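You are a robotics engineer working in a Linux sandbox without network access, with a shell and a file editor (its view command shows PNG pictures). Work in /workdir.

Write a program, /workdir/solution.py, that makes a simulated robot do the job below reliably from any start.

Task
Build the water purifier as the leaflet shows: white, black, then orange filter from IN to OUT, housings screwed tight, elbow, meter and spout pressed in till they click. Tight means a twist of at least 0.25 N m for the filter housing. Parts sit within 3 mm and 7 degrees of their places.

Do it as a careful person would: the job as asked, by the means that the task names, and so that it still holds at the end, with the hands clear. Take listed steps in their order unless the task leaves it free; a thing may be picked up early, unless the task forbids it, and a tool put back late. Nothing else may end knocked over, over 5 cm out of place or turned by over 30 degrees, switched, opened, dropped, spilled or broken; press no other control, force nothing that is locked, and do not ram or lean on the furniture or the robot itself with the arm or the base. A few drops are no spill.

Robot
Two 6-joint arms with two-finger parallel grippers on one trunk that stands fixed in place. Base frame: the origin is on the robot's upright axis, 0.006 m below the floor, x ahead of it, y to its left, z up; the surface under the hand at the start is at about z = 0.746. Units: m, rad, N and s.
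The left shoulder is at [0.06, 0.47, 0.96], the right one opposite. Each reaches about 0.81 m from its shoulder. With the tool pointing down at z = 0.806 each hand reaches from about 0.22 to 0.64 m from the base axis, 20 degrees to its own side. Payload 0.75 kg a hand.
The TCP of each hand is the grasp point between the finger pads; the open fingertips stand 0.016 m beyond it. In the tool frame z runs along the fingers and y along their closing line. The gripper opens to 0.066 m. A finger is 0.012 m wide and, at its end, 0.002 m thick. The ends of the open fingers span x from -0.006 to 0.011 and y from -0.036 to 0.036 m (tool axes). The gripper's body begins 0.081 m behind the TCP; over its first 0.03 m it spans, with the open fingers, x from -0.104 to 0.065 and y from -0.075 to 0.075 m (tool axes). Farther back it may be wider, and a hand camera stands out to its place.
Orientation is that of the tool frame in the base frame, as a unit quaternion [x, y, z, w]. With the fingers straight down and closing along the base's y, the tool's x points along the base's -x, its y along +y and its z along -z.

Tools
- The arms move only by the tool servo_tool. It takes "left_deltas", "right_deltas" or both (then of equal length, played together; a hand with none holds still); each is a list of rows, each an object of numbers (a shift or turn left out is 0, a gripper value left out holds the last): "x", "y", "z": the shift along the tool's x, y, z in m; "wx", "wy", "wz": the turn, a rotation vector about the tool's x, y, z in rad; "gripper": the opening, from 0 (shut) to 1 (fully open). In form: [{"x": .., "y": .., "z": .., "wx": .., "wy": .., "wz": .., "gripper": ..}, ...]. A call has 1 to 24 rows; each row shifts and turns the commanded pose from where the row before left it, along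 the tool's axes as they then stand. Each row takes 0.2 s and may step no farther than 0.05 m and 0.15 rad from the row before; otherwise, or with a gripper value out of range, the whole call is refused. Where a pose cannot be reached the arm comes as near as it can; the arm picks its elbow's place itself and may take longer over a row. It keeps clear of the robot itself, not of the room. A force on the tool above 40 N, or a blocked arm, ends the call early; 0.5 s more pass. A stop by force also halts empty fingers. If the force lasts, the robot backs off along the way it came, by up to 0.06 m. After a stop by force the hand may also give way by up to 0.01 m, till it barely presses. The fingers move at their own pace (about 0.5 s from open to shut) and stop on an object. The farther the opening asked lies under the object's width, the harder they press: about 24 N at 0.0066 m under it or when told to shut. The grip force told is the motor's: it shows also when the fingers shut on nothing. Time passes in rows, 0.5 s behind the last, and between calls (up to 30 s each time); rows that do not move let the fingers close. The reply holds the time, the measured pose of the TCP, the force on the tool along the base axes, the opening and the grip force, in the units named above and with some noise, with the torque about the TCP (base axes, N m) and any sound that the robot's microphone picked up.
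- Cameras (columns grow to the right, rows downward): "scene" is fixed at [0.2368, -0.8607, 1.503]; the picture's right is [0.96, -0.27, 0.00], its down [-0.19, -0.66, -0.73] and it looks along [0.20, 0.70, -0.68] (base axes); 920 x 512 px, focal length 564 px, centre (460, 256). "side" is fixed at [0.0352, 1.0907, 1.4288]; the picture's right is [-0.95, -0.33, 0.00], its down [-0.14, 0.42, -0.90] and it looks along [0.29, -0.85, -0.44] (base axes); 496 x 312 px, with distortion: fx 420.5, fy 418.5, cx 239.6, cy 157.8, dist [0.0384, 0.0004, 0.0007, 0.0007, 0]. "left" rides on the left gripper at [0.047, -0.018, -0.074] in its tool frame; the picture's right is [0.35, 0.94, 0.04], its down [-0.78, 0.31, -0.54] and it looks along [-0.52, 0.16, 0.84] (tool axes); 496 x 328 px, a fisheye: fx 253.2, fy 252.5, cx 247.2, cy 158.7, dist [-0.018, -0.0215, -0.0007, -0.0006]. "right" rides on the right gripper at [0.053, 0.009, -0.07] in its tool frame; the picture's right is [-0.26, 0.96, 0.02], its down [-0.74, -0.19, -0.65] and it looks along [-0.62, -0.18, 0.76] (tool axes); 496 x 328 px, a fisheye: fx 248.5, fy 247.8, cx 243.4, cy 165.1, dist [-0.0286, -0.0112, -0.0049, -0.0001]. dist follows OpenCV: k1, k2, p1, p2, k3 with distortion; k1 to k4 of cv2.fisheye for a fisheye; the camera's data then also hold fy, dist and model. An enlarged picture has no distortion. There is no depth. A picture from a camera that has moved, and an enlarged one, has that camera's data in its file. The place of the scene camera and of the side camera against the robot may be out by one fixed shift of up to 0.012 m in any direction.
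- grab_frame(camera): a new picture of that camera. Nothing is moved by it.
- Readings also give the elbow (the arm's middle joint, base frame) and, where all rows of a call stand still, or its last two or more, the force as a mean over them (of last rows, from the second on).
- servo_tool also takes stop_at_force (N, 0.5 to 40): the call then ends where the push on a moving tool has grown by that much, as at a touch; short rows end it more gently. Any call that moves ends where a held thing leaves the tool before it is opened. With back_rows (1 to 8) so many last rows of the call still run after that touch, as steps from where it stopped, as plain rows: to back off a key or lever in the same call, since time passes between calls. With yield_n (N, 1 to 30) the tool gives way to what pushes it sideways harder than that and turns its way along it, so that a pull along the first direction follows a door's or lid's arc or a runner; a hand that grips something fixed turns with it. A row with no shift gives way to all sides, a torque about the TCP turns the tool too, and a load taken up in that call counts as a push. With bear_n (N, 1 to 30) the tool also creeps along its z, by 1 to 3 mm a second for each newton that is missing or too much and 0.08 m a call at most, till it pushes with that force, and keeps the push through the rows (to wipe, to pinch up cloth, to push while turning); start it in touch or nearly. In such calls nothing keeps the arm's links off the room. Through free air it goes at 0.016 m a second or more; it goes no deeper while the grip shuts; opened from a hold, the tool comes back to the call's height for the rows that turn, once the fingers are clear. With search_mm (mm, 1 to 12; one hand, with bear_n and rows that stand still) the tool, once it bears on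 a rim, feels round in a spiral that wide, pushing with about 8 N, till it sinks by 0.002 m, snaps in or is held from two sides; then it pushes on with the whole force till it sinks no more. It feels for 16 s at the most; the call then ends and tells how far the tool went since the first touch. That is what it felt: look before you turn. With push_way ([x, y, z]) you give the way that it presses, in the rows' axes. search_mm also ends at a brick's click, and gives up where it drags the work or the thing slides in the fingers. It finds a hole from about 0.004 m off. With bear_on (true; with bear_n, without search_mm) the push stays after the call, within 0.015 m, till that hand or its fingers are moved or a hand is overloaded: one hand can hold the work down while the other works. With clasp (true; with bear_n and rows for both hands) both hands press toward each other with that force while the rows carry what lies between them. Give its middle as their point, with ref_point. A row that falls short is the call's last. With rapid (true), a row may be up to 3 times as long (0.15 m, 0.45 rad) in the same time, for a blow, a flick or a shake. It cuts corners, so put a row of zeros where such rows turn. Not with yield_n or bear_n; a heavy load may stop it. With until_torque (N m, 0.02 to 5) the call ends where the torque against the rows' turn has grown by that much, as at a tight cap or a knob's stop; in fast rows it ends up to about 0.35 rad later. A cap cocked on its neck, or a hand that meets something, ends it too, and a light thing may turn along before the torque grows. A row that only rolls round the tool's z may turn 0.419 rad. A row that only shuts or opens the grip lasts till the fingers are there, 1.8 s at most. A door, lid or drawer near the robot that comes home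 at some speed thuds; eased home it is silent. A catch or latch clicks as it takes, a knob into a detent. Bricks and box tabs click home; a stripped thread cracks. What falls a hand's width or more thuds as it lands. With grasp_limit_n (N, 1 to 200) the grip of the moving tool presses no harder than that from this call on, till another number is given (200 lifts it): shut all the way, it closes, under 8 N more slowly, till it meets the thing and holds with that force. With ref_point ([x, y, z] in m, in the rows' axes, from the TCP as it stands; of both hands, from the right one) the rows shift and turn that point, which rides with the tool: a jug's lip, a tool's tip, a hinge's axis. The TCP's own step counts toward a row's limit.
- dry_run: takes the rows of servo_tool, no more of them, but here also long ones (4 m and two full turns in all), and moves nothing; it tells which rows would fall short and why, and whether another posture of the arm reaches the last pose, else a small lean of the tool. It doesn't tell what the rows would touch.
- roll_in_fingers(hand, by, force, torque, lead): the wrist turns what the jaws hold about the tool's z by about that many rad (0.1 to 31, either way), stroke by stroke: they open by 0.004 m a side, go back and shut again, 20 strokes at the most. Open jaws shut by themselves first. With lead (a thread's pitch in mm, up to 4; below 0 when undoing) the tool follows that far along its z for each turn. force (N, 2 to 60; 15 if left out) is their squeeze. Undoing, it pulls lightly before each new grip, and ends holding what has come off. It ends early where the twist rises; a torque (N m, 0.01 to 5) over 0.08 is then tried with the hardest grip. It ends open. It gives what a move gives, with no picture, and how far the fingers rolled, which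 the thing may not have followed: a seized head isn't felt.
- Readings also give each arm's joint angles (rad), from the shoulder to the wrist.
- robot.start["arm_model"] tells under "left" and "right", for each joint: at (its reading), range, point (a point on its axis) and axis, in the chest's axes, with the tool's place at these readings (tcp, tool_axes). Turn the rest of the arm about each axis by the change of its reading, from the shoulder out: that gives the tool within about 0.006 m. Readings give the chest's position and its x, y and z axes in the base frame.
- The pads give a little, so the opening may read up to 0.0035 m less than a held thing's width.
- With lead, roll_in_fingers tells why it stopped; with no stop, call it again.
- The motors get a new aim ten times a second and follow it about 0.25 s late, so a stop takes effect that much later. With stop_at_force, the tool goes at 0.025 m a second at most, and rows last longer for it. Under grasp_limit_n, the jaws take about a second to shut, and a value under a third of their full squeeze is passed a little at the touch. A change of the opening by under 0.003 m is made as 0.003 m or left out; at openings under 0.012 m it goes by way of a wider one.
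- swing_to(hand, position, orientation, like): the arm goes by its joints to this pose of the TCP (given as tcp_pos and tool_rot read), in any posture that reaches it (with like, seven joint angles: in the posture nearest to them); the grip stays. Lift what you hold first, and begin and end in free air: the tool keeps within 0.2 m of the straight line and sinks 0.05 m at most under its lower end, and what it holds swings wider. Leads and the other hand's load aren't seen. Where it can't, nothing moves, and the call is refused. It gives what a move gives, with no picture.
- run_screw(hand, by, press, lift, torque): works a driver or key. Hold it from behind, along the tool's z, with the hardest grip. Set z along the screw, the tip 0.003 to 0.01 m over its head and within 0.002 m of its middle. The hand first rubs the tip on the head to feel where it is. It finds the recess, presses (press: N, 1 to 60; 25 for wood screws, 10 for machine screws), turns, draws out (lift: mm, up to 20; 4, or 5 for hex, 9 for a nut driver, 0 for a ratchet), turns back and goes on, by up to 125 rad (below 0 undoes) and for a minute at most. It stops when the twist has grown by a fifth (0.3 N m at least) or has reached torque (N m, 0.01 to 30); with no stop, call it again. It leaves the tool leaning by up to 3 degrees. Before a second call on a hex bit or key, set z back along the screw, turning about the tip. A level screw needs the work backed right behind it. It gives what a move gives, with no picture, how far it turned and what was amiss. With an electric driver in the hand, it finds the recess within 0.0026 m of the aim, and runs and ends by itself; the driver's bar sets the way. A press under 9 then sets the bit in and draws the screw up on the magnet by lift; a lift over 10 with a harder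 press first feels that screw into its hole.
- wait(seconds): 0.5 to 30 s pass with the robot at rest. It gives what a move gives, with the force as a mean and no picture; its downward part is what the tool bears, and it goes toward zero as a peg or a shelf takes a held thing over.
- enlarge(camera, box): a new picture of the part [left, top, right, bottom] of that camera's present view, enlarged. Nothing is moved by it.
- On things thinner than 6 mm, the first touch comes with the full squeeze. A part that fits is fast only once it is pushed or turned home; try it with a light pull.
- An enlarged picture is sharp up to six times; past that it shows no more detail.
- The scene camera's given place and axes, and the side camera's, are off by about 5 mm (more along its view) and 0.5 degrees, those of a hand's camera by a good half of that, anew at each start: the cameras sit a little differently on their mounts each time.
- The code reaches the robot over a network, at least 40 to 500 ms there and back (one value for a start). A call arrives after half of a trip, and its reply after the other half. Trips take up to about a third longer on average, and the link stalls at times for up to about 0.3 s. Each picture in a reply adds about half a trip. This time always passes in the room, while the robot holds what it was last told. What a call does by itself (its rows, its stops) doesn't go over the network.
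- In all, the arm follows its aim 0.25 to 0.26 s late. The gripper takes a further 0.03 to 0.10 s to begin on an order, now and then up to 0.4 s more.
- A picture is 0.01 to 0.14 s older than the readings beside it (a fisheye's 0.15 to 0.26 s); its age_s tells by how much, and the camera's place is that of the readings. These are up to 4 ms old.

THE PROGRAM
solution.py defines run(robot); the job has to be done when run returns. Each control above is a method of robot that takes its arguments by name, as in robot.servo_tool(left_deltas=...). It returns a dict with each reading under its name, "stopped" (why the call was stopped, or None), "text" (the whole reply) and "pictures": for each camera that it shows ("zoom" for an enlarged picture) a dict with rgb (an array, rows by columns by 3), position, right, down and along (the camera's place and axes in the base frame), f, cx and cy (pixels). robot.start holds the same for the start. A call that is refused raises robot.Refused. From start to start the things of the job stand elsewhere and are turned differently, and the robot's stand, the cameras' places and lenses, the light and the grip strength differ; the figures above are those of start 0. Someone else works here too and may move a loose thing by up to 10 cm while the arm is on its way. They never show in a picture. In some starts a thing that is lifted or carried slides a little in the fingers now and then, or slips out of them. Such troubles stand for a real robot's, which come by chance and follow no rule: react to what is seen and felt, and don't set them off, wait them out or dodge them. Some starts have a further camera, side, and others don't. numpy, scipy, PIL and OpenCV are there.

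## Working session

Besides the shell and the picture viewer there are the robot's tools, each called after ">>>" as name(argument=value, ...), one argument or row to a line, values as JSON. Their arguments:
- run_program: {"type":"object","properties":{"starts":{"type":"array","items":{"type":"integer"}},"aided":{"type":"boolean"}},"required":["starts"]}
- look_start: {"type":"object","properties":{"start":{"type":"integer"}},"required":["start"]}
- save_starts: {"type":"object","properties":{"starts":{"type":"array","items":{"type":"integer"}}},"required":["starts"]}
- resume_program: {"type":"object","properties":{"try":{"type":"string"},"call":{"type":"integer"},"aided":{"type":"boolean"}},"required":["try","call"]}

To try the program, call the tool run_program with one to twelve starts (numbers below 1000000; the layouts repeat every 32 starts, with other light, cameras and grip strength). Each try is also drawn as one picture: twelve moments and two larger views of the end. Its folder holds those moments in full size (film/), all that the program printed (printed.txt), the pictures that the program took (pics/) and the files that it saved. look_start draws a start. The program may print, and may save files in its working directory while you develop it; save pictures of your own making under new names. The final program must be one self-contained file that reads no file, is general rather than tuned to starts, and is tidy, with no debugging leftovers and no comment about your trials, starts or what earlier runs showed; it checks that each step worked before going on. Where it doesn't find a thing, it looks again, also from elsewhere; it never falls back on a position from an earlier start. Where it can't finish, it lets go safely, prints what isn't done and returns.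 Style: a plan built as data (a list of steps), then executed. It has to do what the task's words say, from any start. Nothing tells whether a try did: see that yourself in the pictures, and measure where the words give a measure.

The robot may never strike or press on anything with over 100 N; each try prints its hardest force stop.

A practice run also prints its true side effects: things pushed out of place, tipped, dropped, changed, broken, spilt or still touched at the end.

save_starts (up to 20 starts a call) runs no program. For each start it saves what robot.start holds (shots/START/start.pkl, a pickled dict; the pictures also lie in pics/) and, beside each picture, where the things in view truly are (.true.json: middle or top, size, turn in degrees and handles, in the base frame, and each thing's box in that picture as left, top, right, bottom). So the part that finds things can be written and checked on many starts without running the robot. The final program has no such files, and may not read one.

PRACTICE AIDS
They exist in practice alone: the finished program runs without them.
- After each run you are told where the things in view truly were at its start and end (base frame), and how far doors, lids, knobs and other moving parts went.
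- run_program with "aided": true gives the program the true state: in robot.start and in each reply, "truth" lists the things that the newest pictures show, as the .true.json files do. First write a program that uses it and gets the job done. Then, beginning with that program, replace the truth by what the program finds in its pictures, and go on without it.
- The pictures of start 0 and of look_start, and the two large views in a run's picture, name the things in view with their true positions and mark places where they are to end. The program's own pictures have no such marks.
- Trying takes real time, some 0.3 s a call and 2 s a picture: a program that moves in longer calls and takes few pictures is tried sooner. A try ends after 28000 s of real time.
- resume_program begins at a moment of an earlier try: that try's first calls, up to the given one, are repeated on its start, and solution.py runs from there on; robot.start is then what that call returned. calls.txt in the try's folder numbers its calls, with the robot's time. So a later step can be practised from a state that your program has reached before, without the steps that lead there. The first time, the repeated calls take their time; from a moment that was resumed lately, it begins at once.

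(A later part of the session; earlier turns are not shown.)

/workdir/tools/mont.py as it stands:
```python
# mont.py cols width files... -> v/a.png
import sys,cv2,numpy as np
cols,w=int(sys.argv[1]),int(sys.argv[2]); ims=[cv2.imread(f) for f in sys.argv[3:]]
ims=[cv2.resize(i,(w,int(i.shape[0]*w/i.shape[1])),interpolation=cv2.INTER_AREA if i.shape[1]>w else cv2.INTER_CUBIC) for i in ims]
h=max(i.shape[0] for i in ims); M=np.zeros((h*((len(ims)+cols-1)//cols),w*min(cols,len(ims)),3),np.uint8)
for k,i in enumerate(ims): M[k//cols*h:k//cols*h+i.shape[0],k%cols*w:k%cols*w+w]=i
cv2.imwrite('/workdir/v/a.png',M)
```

```bash
cd /workdir && for s in 128 135; do echo == $s; ls runs/041_start$s/pics | grep png | sort -n | tail -150 | tr '\n' ' ' | sed 's/_zoom.png//g'; echo; done; cat runs/041_start128/pics/1316_zoom.json 2>/dev/null| head -40; cat tools/fits.py; cat exp/full.py
```

```text
== 128
878 879 885 887 899 903 913 919 921 930 936 937 938 939 944 945 946 947 960 961 962 966 968 1016 1017 1018 1021 1023 1031 1035 1036 1037 1038 1054 1056 1064 1068 1069 1070 1087 1089 1102 1103 1106 1108 1116 1120 1121 1122 1123 1142 1143 1147 1150 1154 1160 1162 1177 1178 1182 1185 1189 1193 1195 1213 1214 1218 1221 1225 1232 1234 1243 1246 1247 1248 1249 1267 1268 1269 1275 1278 1287 1290 1291 1292 1296 1297 1298 1311 1314 1315 1316 1317 1326 1327 1328 1329 1330 1331 1332 1336 1337 1338 1339 1340 1341 1342 1343 1345 1346 1347 1348 1349 1350 1351 1352 1353 1354 1355 1356 1357 1358 1359 1360 1361 1362 1363 1364 1365 1366 1367 1368 1369 1370 1371 1372 1373 1374 1375 1376 1377 1378 1379 1380 1381 1382 1383 1384 1385 1386 
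== 135
828 834 836 845 848 849 850 851 856 857 859 860 874 875 876 879 881 923 924 925 930 932 938 939 942 944 952 956 957 958 959 976 978 987 991 992 993 1009 1011 1020 1021 1025 1026 1027 1028 1043 1044 1047 1051 1054 1057 1059 1075 1076 1080 1084 1087 1091 1093 1111 1112 1115 1119 1122 1126 1128 1137 1141 1142 1143 1144 1162 1163 1164 1170 1173 1182 1185 1186 1187 1188 1204 1205 1209 1212 1215 1219 1222 1244 1245 1250 1253 1256 1259 1262 1287 1288 1289 1290 1291 1292 1293 1296 1297 1301 1304 1308 1312 1321 1324 1343 1344 1348 1349 1350 1351 1367 1368 1372 1375 1379 1383 1384 1385 1386 1387 1388 1389 1390 1391 1394 1395 1396 1397 1398 1399 1400 1401 1402 1403 1404 1405 1406 1407 1408 1409 1410 1411 1412 1413 
{"position": [0.2243, -1.0166, 1.1486], "right": [0.9688, -0.2477, 0.0], "down": [-0.0807, -0.3156, -0.9454], "along": [0.2342, 0.916, -0.3258], "f": 1501.8, "cx": 159.3, "cy": 123.0, "age_s": 0.042}# fits.py cols width pattern run... : montage of the overlays whose log line matches
import sys,re,glob,subprocess
cols,w,pat=sys.argv[1:4]; fs=[]
for run in sys.argv[4:]:
    lo,hi=0,9999
    if ':' in run: run,lo,hi=run.split(':'); lo,hi=int(lo),int(hi)
    cnt={}
    for l in open(f'/workdir/runs/{run}/log.txt'):
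        p=l.split()
        if len(p)>2 and p[2]=='see':
            n=int(p[0]); k=cnt.get(n,0); cnt[n]=k+1; g=sorted(glob.glob(f'/workdir/runs/{run}/fit/{n:04d}_*'))
            if re.search(pat,l) and lo<=n<=hi and k<len(g): fs.append(g[k])
print(len(fs),' '.join(f.split('/')[3][9:]+':'+f.split('/')[-1][:4].lstrip('0') for f in fs[:40])); subprocess.run(['python3','/workdir/tools/mont.py',cols,w]+fs[:40])
ATTEMPTS=7
def run(robot):
    run_steps(robot,PLAN)
```

```bash
cd /workdir && cat tools/mont.py; cat > tools/pm.sh <<'E'
#!/bin/bash
# pm.sh run lo hi cols width : montage of the program's own pictures
fs=$(ls runs/$1/pics | grep png | sort -n | awk -F_ -v a=$2 -v b=$3 -v d=runs/$1/pics '$1+0>=a && $1+0<=b {print d"/"$0}')
python3 tools/mont.py $4 $5 $fs
E
chmod +x tools/pm.sh; tools/pm.sh 041_start128 1177 1332 7 270; sed -n '1130,1260p' runs/041_start128/calls.txt | awk '{printf "%s:%s:%s ", $1,$2,substr($4,1,2)}'
```

```text
# mont.py cols width files... -> v/a.png
import sys,cv2,numpy as np
cols,w=int(sys.argv[1]),int(sys.argv[2]); ims=[cv2.imread(f) for f in sys.argv[3:]]
ims=[cv2.resize(i,(w,int(i.shape[0]*w/i.shape[1])),interpolation=cv2.INTER_AREA if i.shape[1]>w else cv2.INTER_CUBIC) for i in ims]
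h=max(i.shape[0] for i in ims); M=np.zeros((h*((len(ims)+cols-1)//cols),w*min(cols,len(ims)),3),np.uint8)
for k,i in enumerate(ims): M[k//cols*h:k//cols*h+i.shape[0],k%cols*w:k%cols*w+w]=i
cv2.imwrite('/workdir/v/a.png',M)
1130:1704.3:se 1131:1705.4:se 1132:1707.0:se 1133:1708.8:se 1134:1709.9:se 1135:1711.0:se 1136:1712.0:se 1137:1713.1:se 1138:1714.2:se 1139:1715.0:se 1140:1716.1:se 1141:1717.1:se 1142:1718.2:se 1143:1719.6:se 1144:1725.1:se 1145:1727.0:se 1146:1727.1:en 1147:1727.5:en 1148:1728.8:se 1149:1734.2:se 1150:1737.9:se 1151:1738.0:en 1152:1739.1:se 1153:1743.6:se 1154:1743.7:en 1155:1744.8:se 1156:1750.5:se 1157:1751.9:se 1158:1752.1:en 1159:1753.7:se 1160:1759.2:se 1161:1760.4:se 1162:1765.9:se 1163:1766.9:se 1164:1767.1:en 1165:1768.7:se 1166:1768.8:en 1167:1770.2:se 1168:1771.2:se 1169:1772.3:se 1170:1773.9:se 1171:1774.9:se 1172:1776.0:se 1173:1777.0:se 1174:1778.3:se 1175:1778.4:en 1176:1784.2:se 1177:1785.3:se 1178:1785.4:en 1179:1785.7:en 1180:1786.1:en 1181:1786.4:en 1182:1787.7:se 1183:1788.7:se 1184:1789.8:se 1185:1790.9:se 1186:1792.0:se 1187:1793.0:se 1188:1794.1:se 1189:1795.1:se 1190:1796.2:se 1191:1797.2:se 1192:1798.3:se 1193:1799.3:se 1194:1800.6:se 1195:1801.7:se 1196:1802.7:se 1197:1803.8:se 1198:1805.2:se 1199:1805.4:en 1200:1805.7:en 1201:1806.1:en 1202:1807.5:se 1203:1813.1:se 1204:1814.9:se 1205:1820.6:se 1206:1823.4:se 1207:1823.6:en 1208:1824.8:se 1209:1826.8:se 1210:1827.1:en 1211:1828.4:se 1212:1829.5:se 1213:1830.5:se 1214:1831.6:se 1215:1832.7:se 1216:1833.7:se 1217:1834.8:se 1218:1836.0:se 1219:1836.2:en 1220:1842.1:se 1221:1843.1:se 1222:1843.3:en 1223:1843.6:en 1224:1843.9:en 1225:1845.8:se 1226:1846.9:se 1227:1847.0:en 1228:1847.3:en 1229:1847.7:en 1230:1849.1:se 1231:1850.2:se 1232:1851.2:se 1233:1852.3:se 1234:1853.4:se 1235:1854.4:se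 1236:1855.5:se 1237:1856.5:se 1238:1857.6:se 1239:1860.9:se 1240:1862.0:se 1241:1863.0:se 1242:1863.2:en 1243:1865.8:se 1244:1866.8:se 1245:1867.0:en 1246:1867.3:en 1247:1867.7:en 1248:1868.0:en 1249:1869.4:se 1250:1870.5:se 1251:1871.6:se 1252:1872.8:se 1253:1873.9:se 1254:1875.9:se 1255:1877.0:se 1256:1879.9:se 1257:1880.0:en 1258:1882.1:en 1259:1882.4:en 1260:1882.7:en 
```

View /workdir/v/a.png

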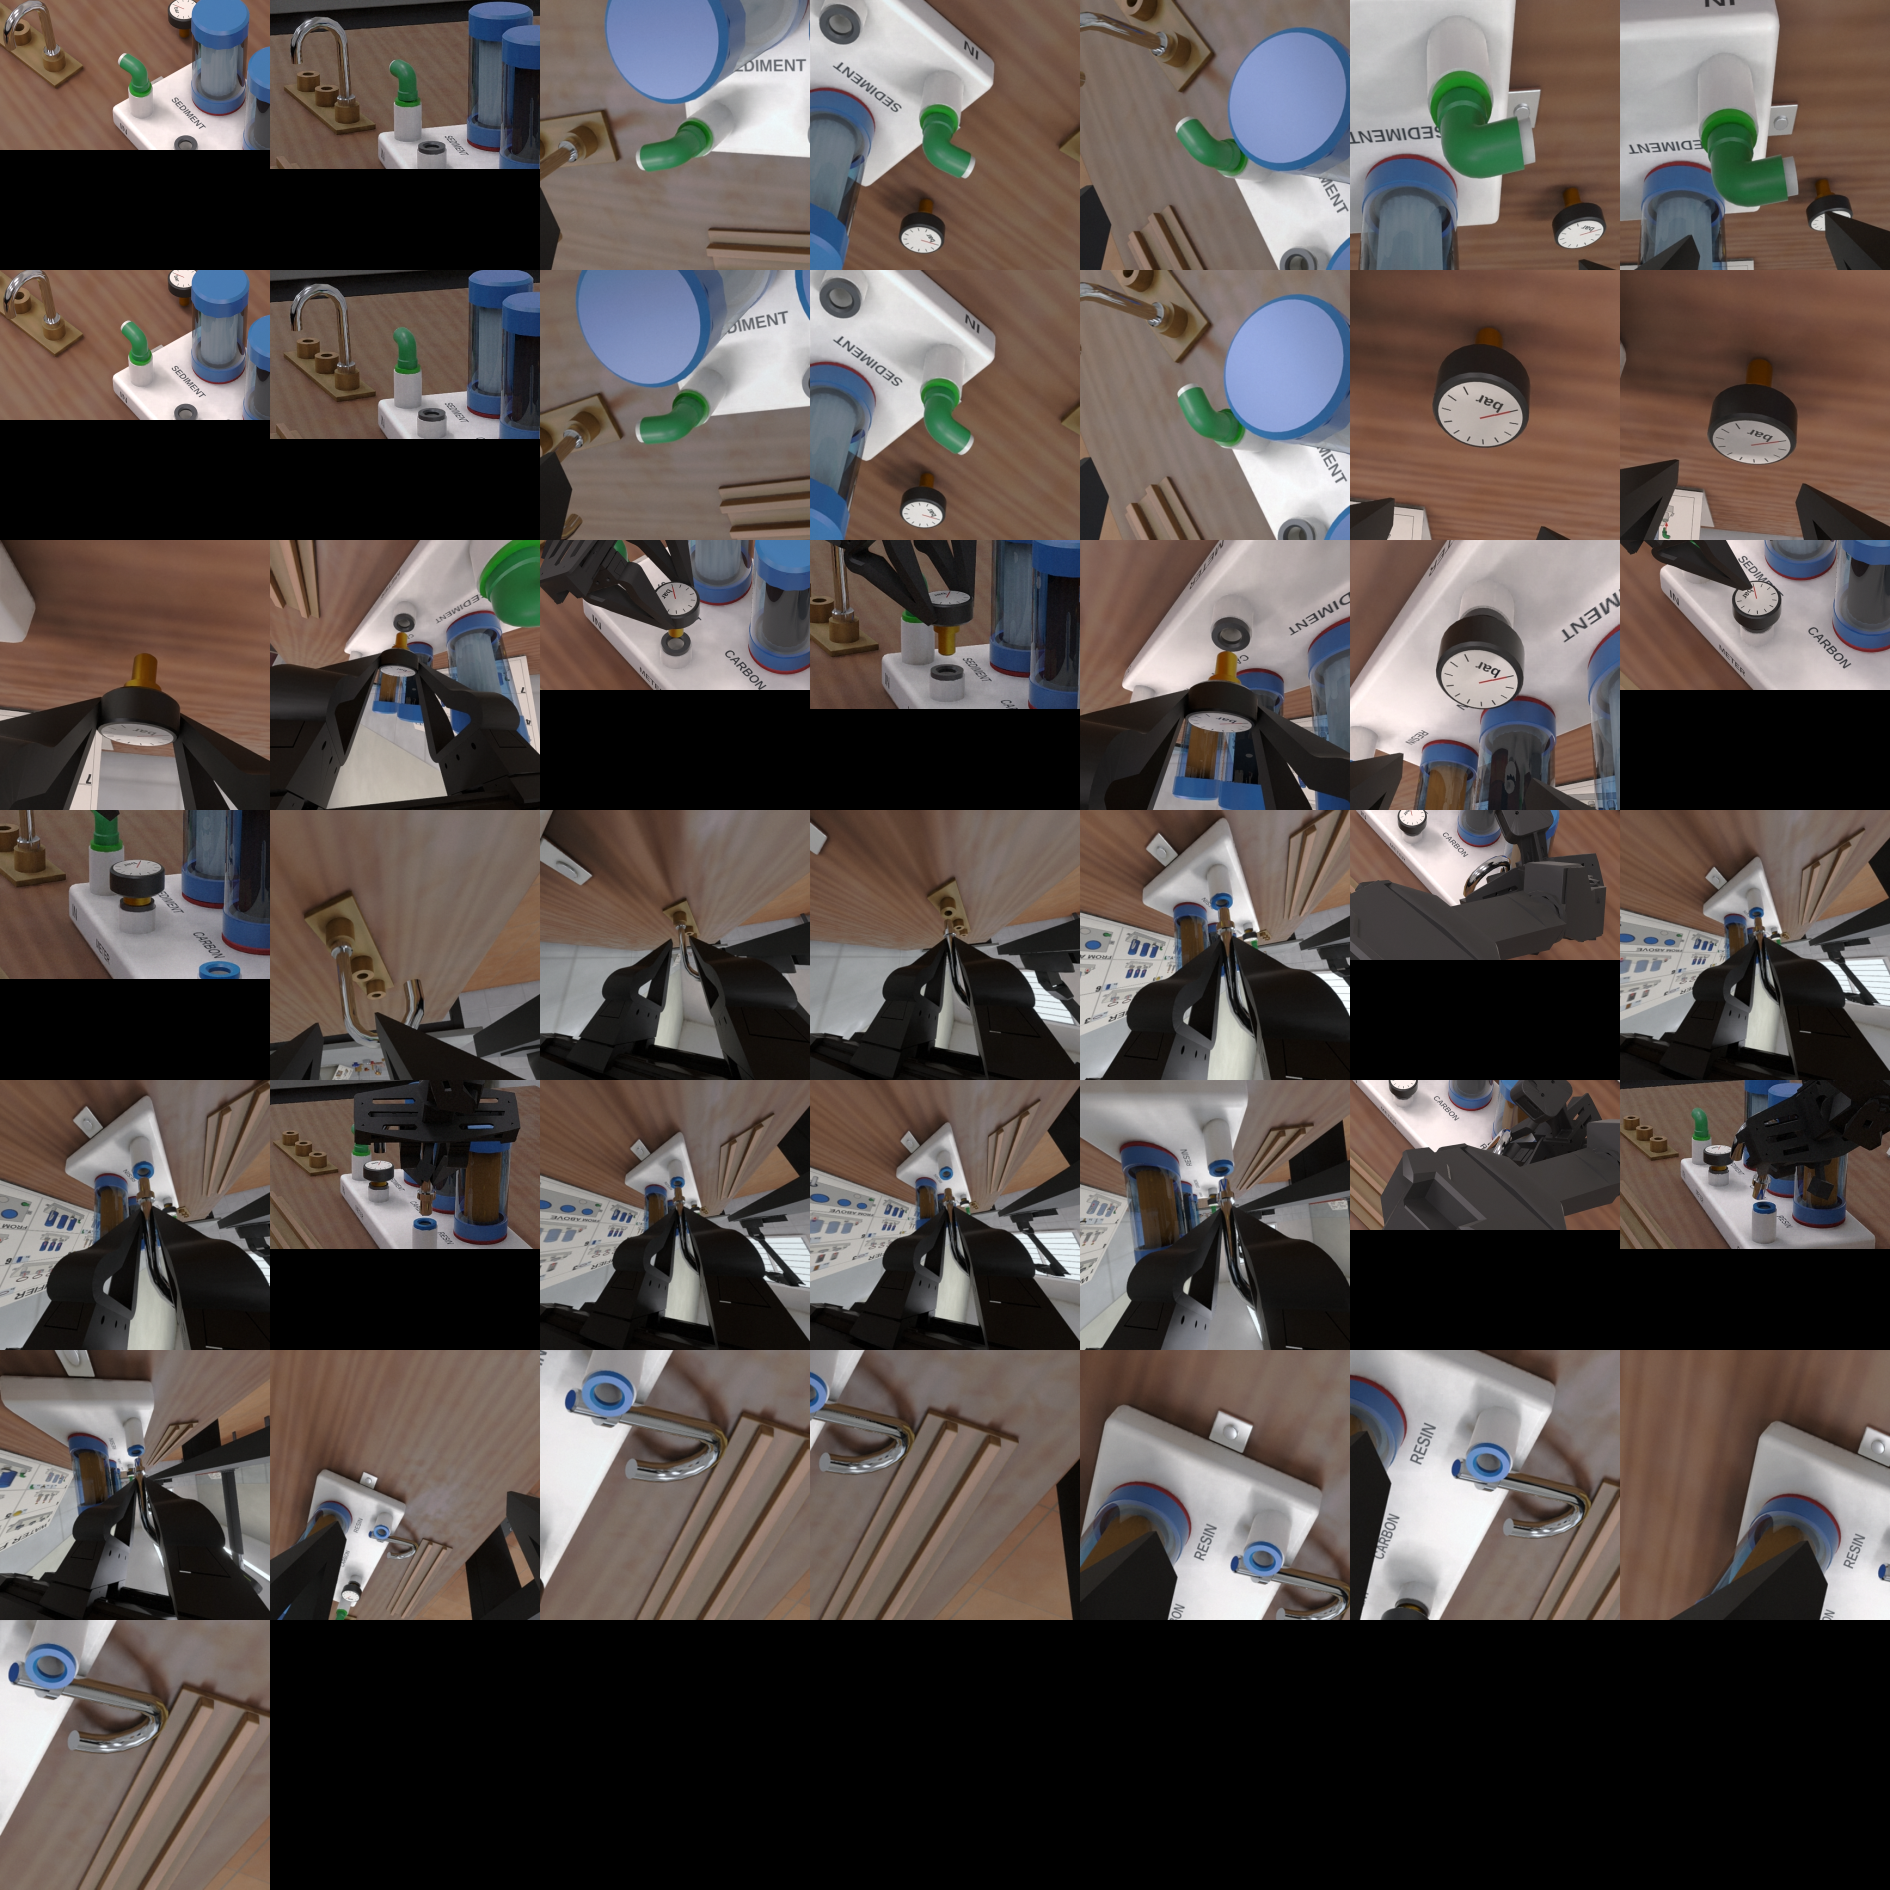

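```bash
cd /workdir && tools/pm.sh 041_start135 1170 1386 8 236; ls runs/041_start135/pics | grep png | sort -n | awk -F_ '$1+0>=1170 && $1+0<=1386 {printf "%s ", $1; if(++n%8==0) print ""}'
```

```text
1170 1173 1182 1185 1186 1187 1188 1204 
1205 1209 1212 1215 1219 1222 1244 1245 
1250 1253 1256 1259 1262 1287 1288 1289 
1290 1291 1292 1293 1296 1297 1301 1304 
1308 1312 1321 1324 1343 1344 1348 1349 
1350 1351 1367 1368 1372 1375 1379 1383 
1384 1385 1386 
```

View /workdir/v/a.png

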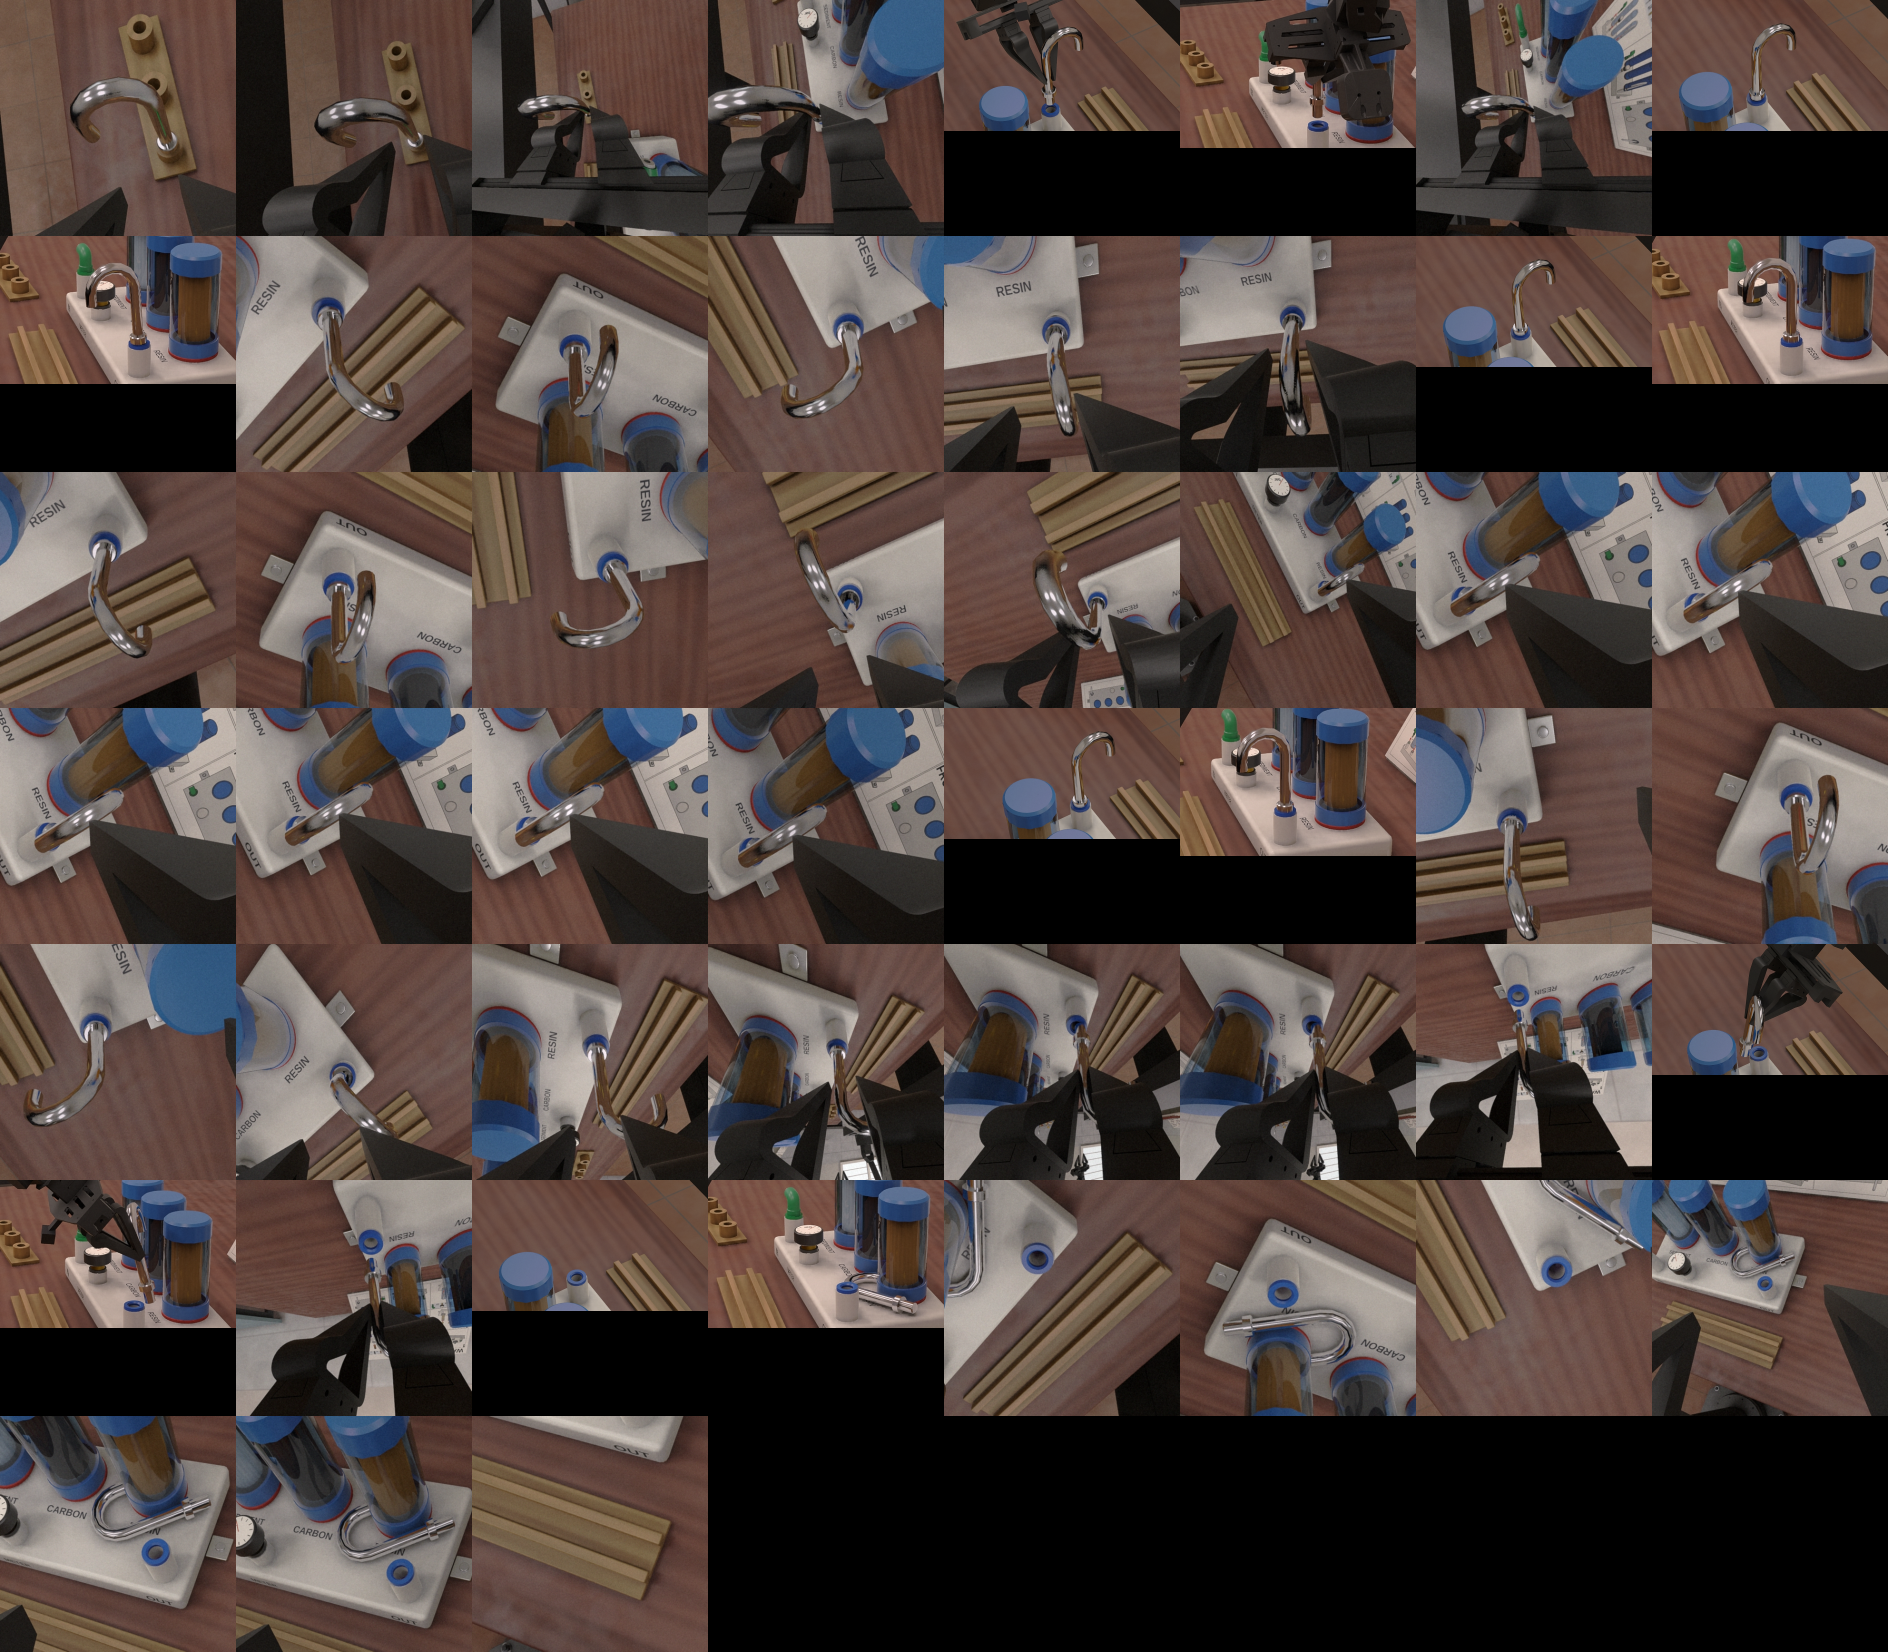

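```bash
cd /workdir && cat src/i_move.py
```

```text
# ------------------------------------------------------------------------------------------------------ moving

def trimmed(trim, aside, most):
    """A sideways correction of the aim, once the hand is found so far aside of its line."""
    return np.clip(trim - unit(aside) * max(norm(aside) - MM, 0), -most, most)


class Mover:
    """Moves the arms, one at a time."""

    def __init__(self, robot):
        self.robot, self.cell, self.random = robot, Cell(robot), np.random.default_rng(0)
        self.parkings = {side: parking(self.cell, arm) for side, arm in self.cell.arms.items()}

    def servo(self, arm, rows, **options):
        """Plays the rows up to their end or a stop; gives the last reply."""
        for first in range(0, len(rows), 24):
            held_at = arm.opening
            reply = self.robot.servo_tool(**{f"{arm.side}_deltas": rows[first:first + 24]}, **options)
            self.cell.read(reply)
            if reply["stopped"]:
                arm.drive.lose_command(arm.joints.read)
            if arm.work:
                heard = str(reply.get("heard"))
                arm.work.clicked = "pop" not in heard and (arm.work.clicked or "snap" in heard or "click" in heard)
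            if arm.load and (arm.opening < 0.3 * held_at or "left the tool" in (reply["stopped"] or "")):
                thing, arm.load, arm.way_out = arm.load, None, (0, BACKING * Z)
                thing.lose()
                raise Trouble(f"the {thing.name} slipped out of the fingers")
            if reply["stopped"]:
                break
        return reply

    def follow(self, arm, path, push=None, **options):
        """Takes the arm through the postures: in touch and pushing down that hard, or else in free air, where it goes
        back a little along its way if it is held up."""
        before = arm.joints.read
        path = np.clip(path, LOWEST - 0.08, HIGHEST + 0.08) - arm.joints.offsets
        reply = self.servo(arm, arm.drive.rows(before, path, push or 0) + [{}], **options)
        if push is None and (reply["stopped"] or not arm.drive.learn(before, arm.joints.read)):
            passed = np.vstack([before, path[:np.abs(path - arm.joints.read).sum(1).argmin()]])
            self.servo(arm, arm.drive.rows(arm.joints.read, passed[:-3:-1], 0) + [{}])
            raise Trouble(f"something held the {arm.side} arm up")
        return reply

    def glide(self, arm, hand, push=None):
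        """Takes the hand to that frame while its load's foot, or else the hand itself, goes straight."""
        guide = arm.load.local if arm.load else pose()
        path = straight(arm, arm.hand.pose @ guide, hand @ guide, inverse(guide))
        if path is None:
            raise Trouble(f"the {arm.side} arm cannot go straight there")
        return self.follow(arm, path, push)

    def set_opening(self, arm, opening):
        self.servo(arm, [{"gripper": float(np.clip(opening / FULL_OPENING, 0, 1))}])

    def draw(self, arm, start, way, length, step, hardest):
        """Takes the hand out of a tight place, step by step along a line from the start. Where it catches, it eases
        off, is steered back to the line and pulls harder. Gives the start as it had to be aimed at."""
        trim, pull, gone = np.zeros(3), 0, 0
        while gone < length:
            self.glide(arm, shifted(start, (gone + step) * way + trim), -pull)
            moved = (arm.hand.pose - start)[:3, 3]
            before, gone = gone, moved @ way
            trim = trimmed(trim, moved - gone * way, 5 * MM)
            if gone - before < step / 5:
                self.glide(arm, shifted(start, (gone - MM) * way + trim), 0)
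                if pull >= hardest:
                    raise Trouble(f"the {arm.side} hand is caught")
                pull += 6
        return shifted(start, trim)

    def open_to(self, arm, opening):
        """Opens the fingers at least so wide, and tells whether they got there; they give way to what they meet."""
        if arm.opening < opening - 3 * MM:
            self.set_opening(arm, opening)
            if arm.opening < opening - 2 * MM:
                self.set_opening(arm, arm.opening - MM)
                return False
        return True

    def back_off(self, arm):
        """Opens the fingers, unless they carry something, and takes them away from what they were at."""
        if arm.way_out and not arm.load:
            (opening, shift), arm.way_out, start = arm.way_out, None, arm.hand.pose
            self.open_to(arm, opening)
            self.glide(arm, shifted(self.draw(arm, start, unit(shift), 0.018, 0.013, 24), shift), 0)

    def park(self, *arms):
        for arm in arms:
            if np.abs(arm.q - self.parkings[arm.side]).max() > 0.25:
                self.follow(arm, route(self.cell, arm, self.parkings[arm.side], 0.9))

    def park_both(self):
        self.park(*self.cell.arms.values())

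    def travel(self, arm, goal):
        self.park(*(other for other in self.cell.arms.values() if other is not arm))
        self.follow(arm, route(self.cell, arm, goal, 0.7 if arm.load else 0.9))


# ----------------------------------------------------------------------------------------------------- finding

class Finder(Mover):
    """Finds the things, and finds them again."""

    def survey(self):
        """Finds the manifold, aligns the fixed cameras by it, and looks through them for all else."""
        cell = self.cell
        if not (cell.manifold.parent or self.locate(cell.manifold)):
            raise Trouble("the manifold was not found")
        self.park_both()
        cell.watch(cell.manifold, cell.fixed_cameras)
        for name in cell.fixed_cameras:
            if len(cell.known) < len(cell.things):
                cell.survey(name, cell.panorama(name))

    def calibrate(self, side):
        """Learns the errors of an arm and of its camera from views of the manifold and of the fingers."""
        cell, arm, good = self.cell, self.cell.arms[side], 0
        point = apply(cell.manifold.pose, np.array([-0.03, 0.04 if side == "left" else -0.04, 0]))
        for i, goal in enumerate(viewpoints(cell, arm, point, 7)):
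            self.set_opening(arm, FULL_OPENING if i % 2 == 0 else 40 * MM)
            self.travel(arm, goal)
            view = cell.panorama(side)
            if i < 4:
                cell.see_fingers(view, arm)
            good += bool(cell.see(view, cell.manifold))
            if good > 3:
                cell.survey(side, view)
        if good < 4:
            raise Trouble(f"the {side} hand's camera did not see the manifold often enough")

    def stations(self, point, count, across=None):
        """Brings the nearer hand's camera to places from which it faces the point; gives its name at each."""
        arm = self.cell.arms[min(HANDS, key=lambda side: norm(SHOULDERS[side] - point))]
        for goal in viewpoints(self.cell, arm, point, count, across):
            self.set_opening(arm, FULL_OPENING)
            self.travel(arm, goal)
            yield arm.side

    def close_views(self, spot, radius, count):
        """Views of the table round the spot through a hand's camera, each with the region to search."""
        point = np.r_[spot[:2], self.cell.table.pose[2, 3]]
        for name in self.stations(point, count):
            yield name, self.cell.photo(name, point, radius + 0.05), (point, radius)

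    def views(self, last_seen):
        """Views that may show a missing thing, the likeliest first; no two rounds of the table are quite alike."""
        if last_seen is not None:
            yield from self.close_views(last_seen, 0.14, 2)
        self.park_both()
        for name in self.cell.fixed_cameras:
            yield name, self.cell.panorama(name), None
        for y, x in itertools.product((0.1, 0.4, -0.15, -0.5), (0.38, 0.65)):
            yield from self.close_views(self.random.uniform(-0.04, 0.04, 2) + (x, y), 0.24, 1)

    def see_in_port(self, thing, local):
        """Tells whether a bent fitting is seen near that pose on the manifold. One view may mistake its turn, so it is
        looked at from five sides, and the median of what they tell is taken."""
        cell, twists = self.cell, []
        thing.set(cell.manifold, local, PORT_DOUBT)
        self.park_both()
        stations = self.stations(thing.middle, 5 - len(cell.fixed_cameras), thing.pose[:3, 1])
        for name in itertools.chain(cell.fixed_cameras, stations):
            if any(cell.watch(thing, [name], [cell.manifold], 0.08)):
                twists.append(twist_between(local, thing.local))
            thing.set(cell.manifold, local, PORT_DOUBT)
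        if len(twists) > 1:
            thing.set(cell.manifold, nudged(local, np.median(twists, axis=0)), spreads(0.4, np.array([0.5, 0.5, 0.8])))
        return len(twists) > 1

    def see_at(self, thing, base, local):
        """Tells whether the thing is seen near that pose on the base; if not, it counts as lost."""
        cell = self.cell
        thing.set(base, local, rest_doubt(thing.kind, local, 3, 4) if base is cell.table else SEAT_DOUBT)
        near = [side for side in HANDS if norm(cell.cameras[side].pose[:3, 3] - thing.middle) < 0.45]
        if base is cell.table:
            seen = any(cell.watch(thing, near)) or any(cell.watch(thing, cell.fixed_cameras))
        elif thing.kind.round:
            seen = any(cell.watch(thing, near + cell.fixed_cameras, [base], max(0.05, thing.shape.bounds[1] + 0.02)))
        else:
            seen = self.see_in_port(thing, local)
        if not seen:
            thing.lose()
        return seen

    def locate(self, thing, guess=None):
        """Looks for a lost thing at the guess (a base and a pose on it) and in every way that it may rest."""
        cell = self.cell
        for name, view, near in self.views(thing.last_seen):
            if guess:
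                self.see_at(thing, *guess)
            if not thing.parent and thing.name in FITTINGS:
                if not cell.holder.parent:
                    cell.search(name, view, [cell.holder], (-Z,), near)
                cell.search_sockets(name, view, thing)
            if not thing.parent:
                cell.search(name, view, [thing], thing.kind.downs, near, (0, MANIFOLD_HEIGHT))
            if thing.parent:
                return True
        thing.blanks.clear()
        return False

    def find_the_rest(self):
        """Looks from elsewhere for the parts that the first views did not show."""
        cell, views = self.cell, self.views(None)
        while cell.missing and (found := next(views, None)):
            cell.survey(*found[:2], any_face=True)
        cell.mark_ground()
```

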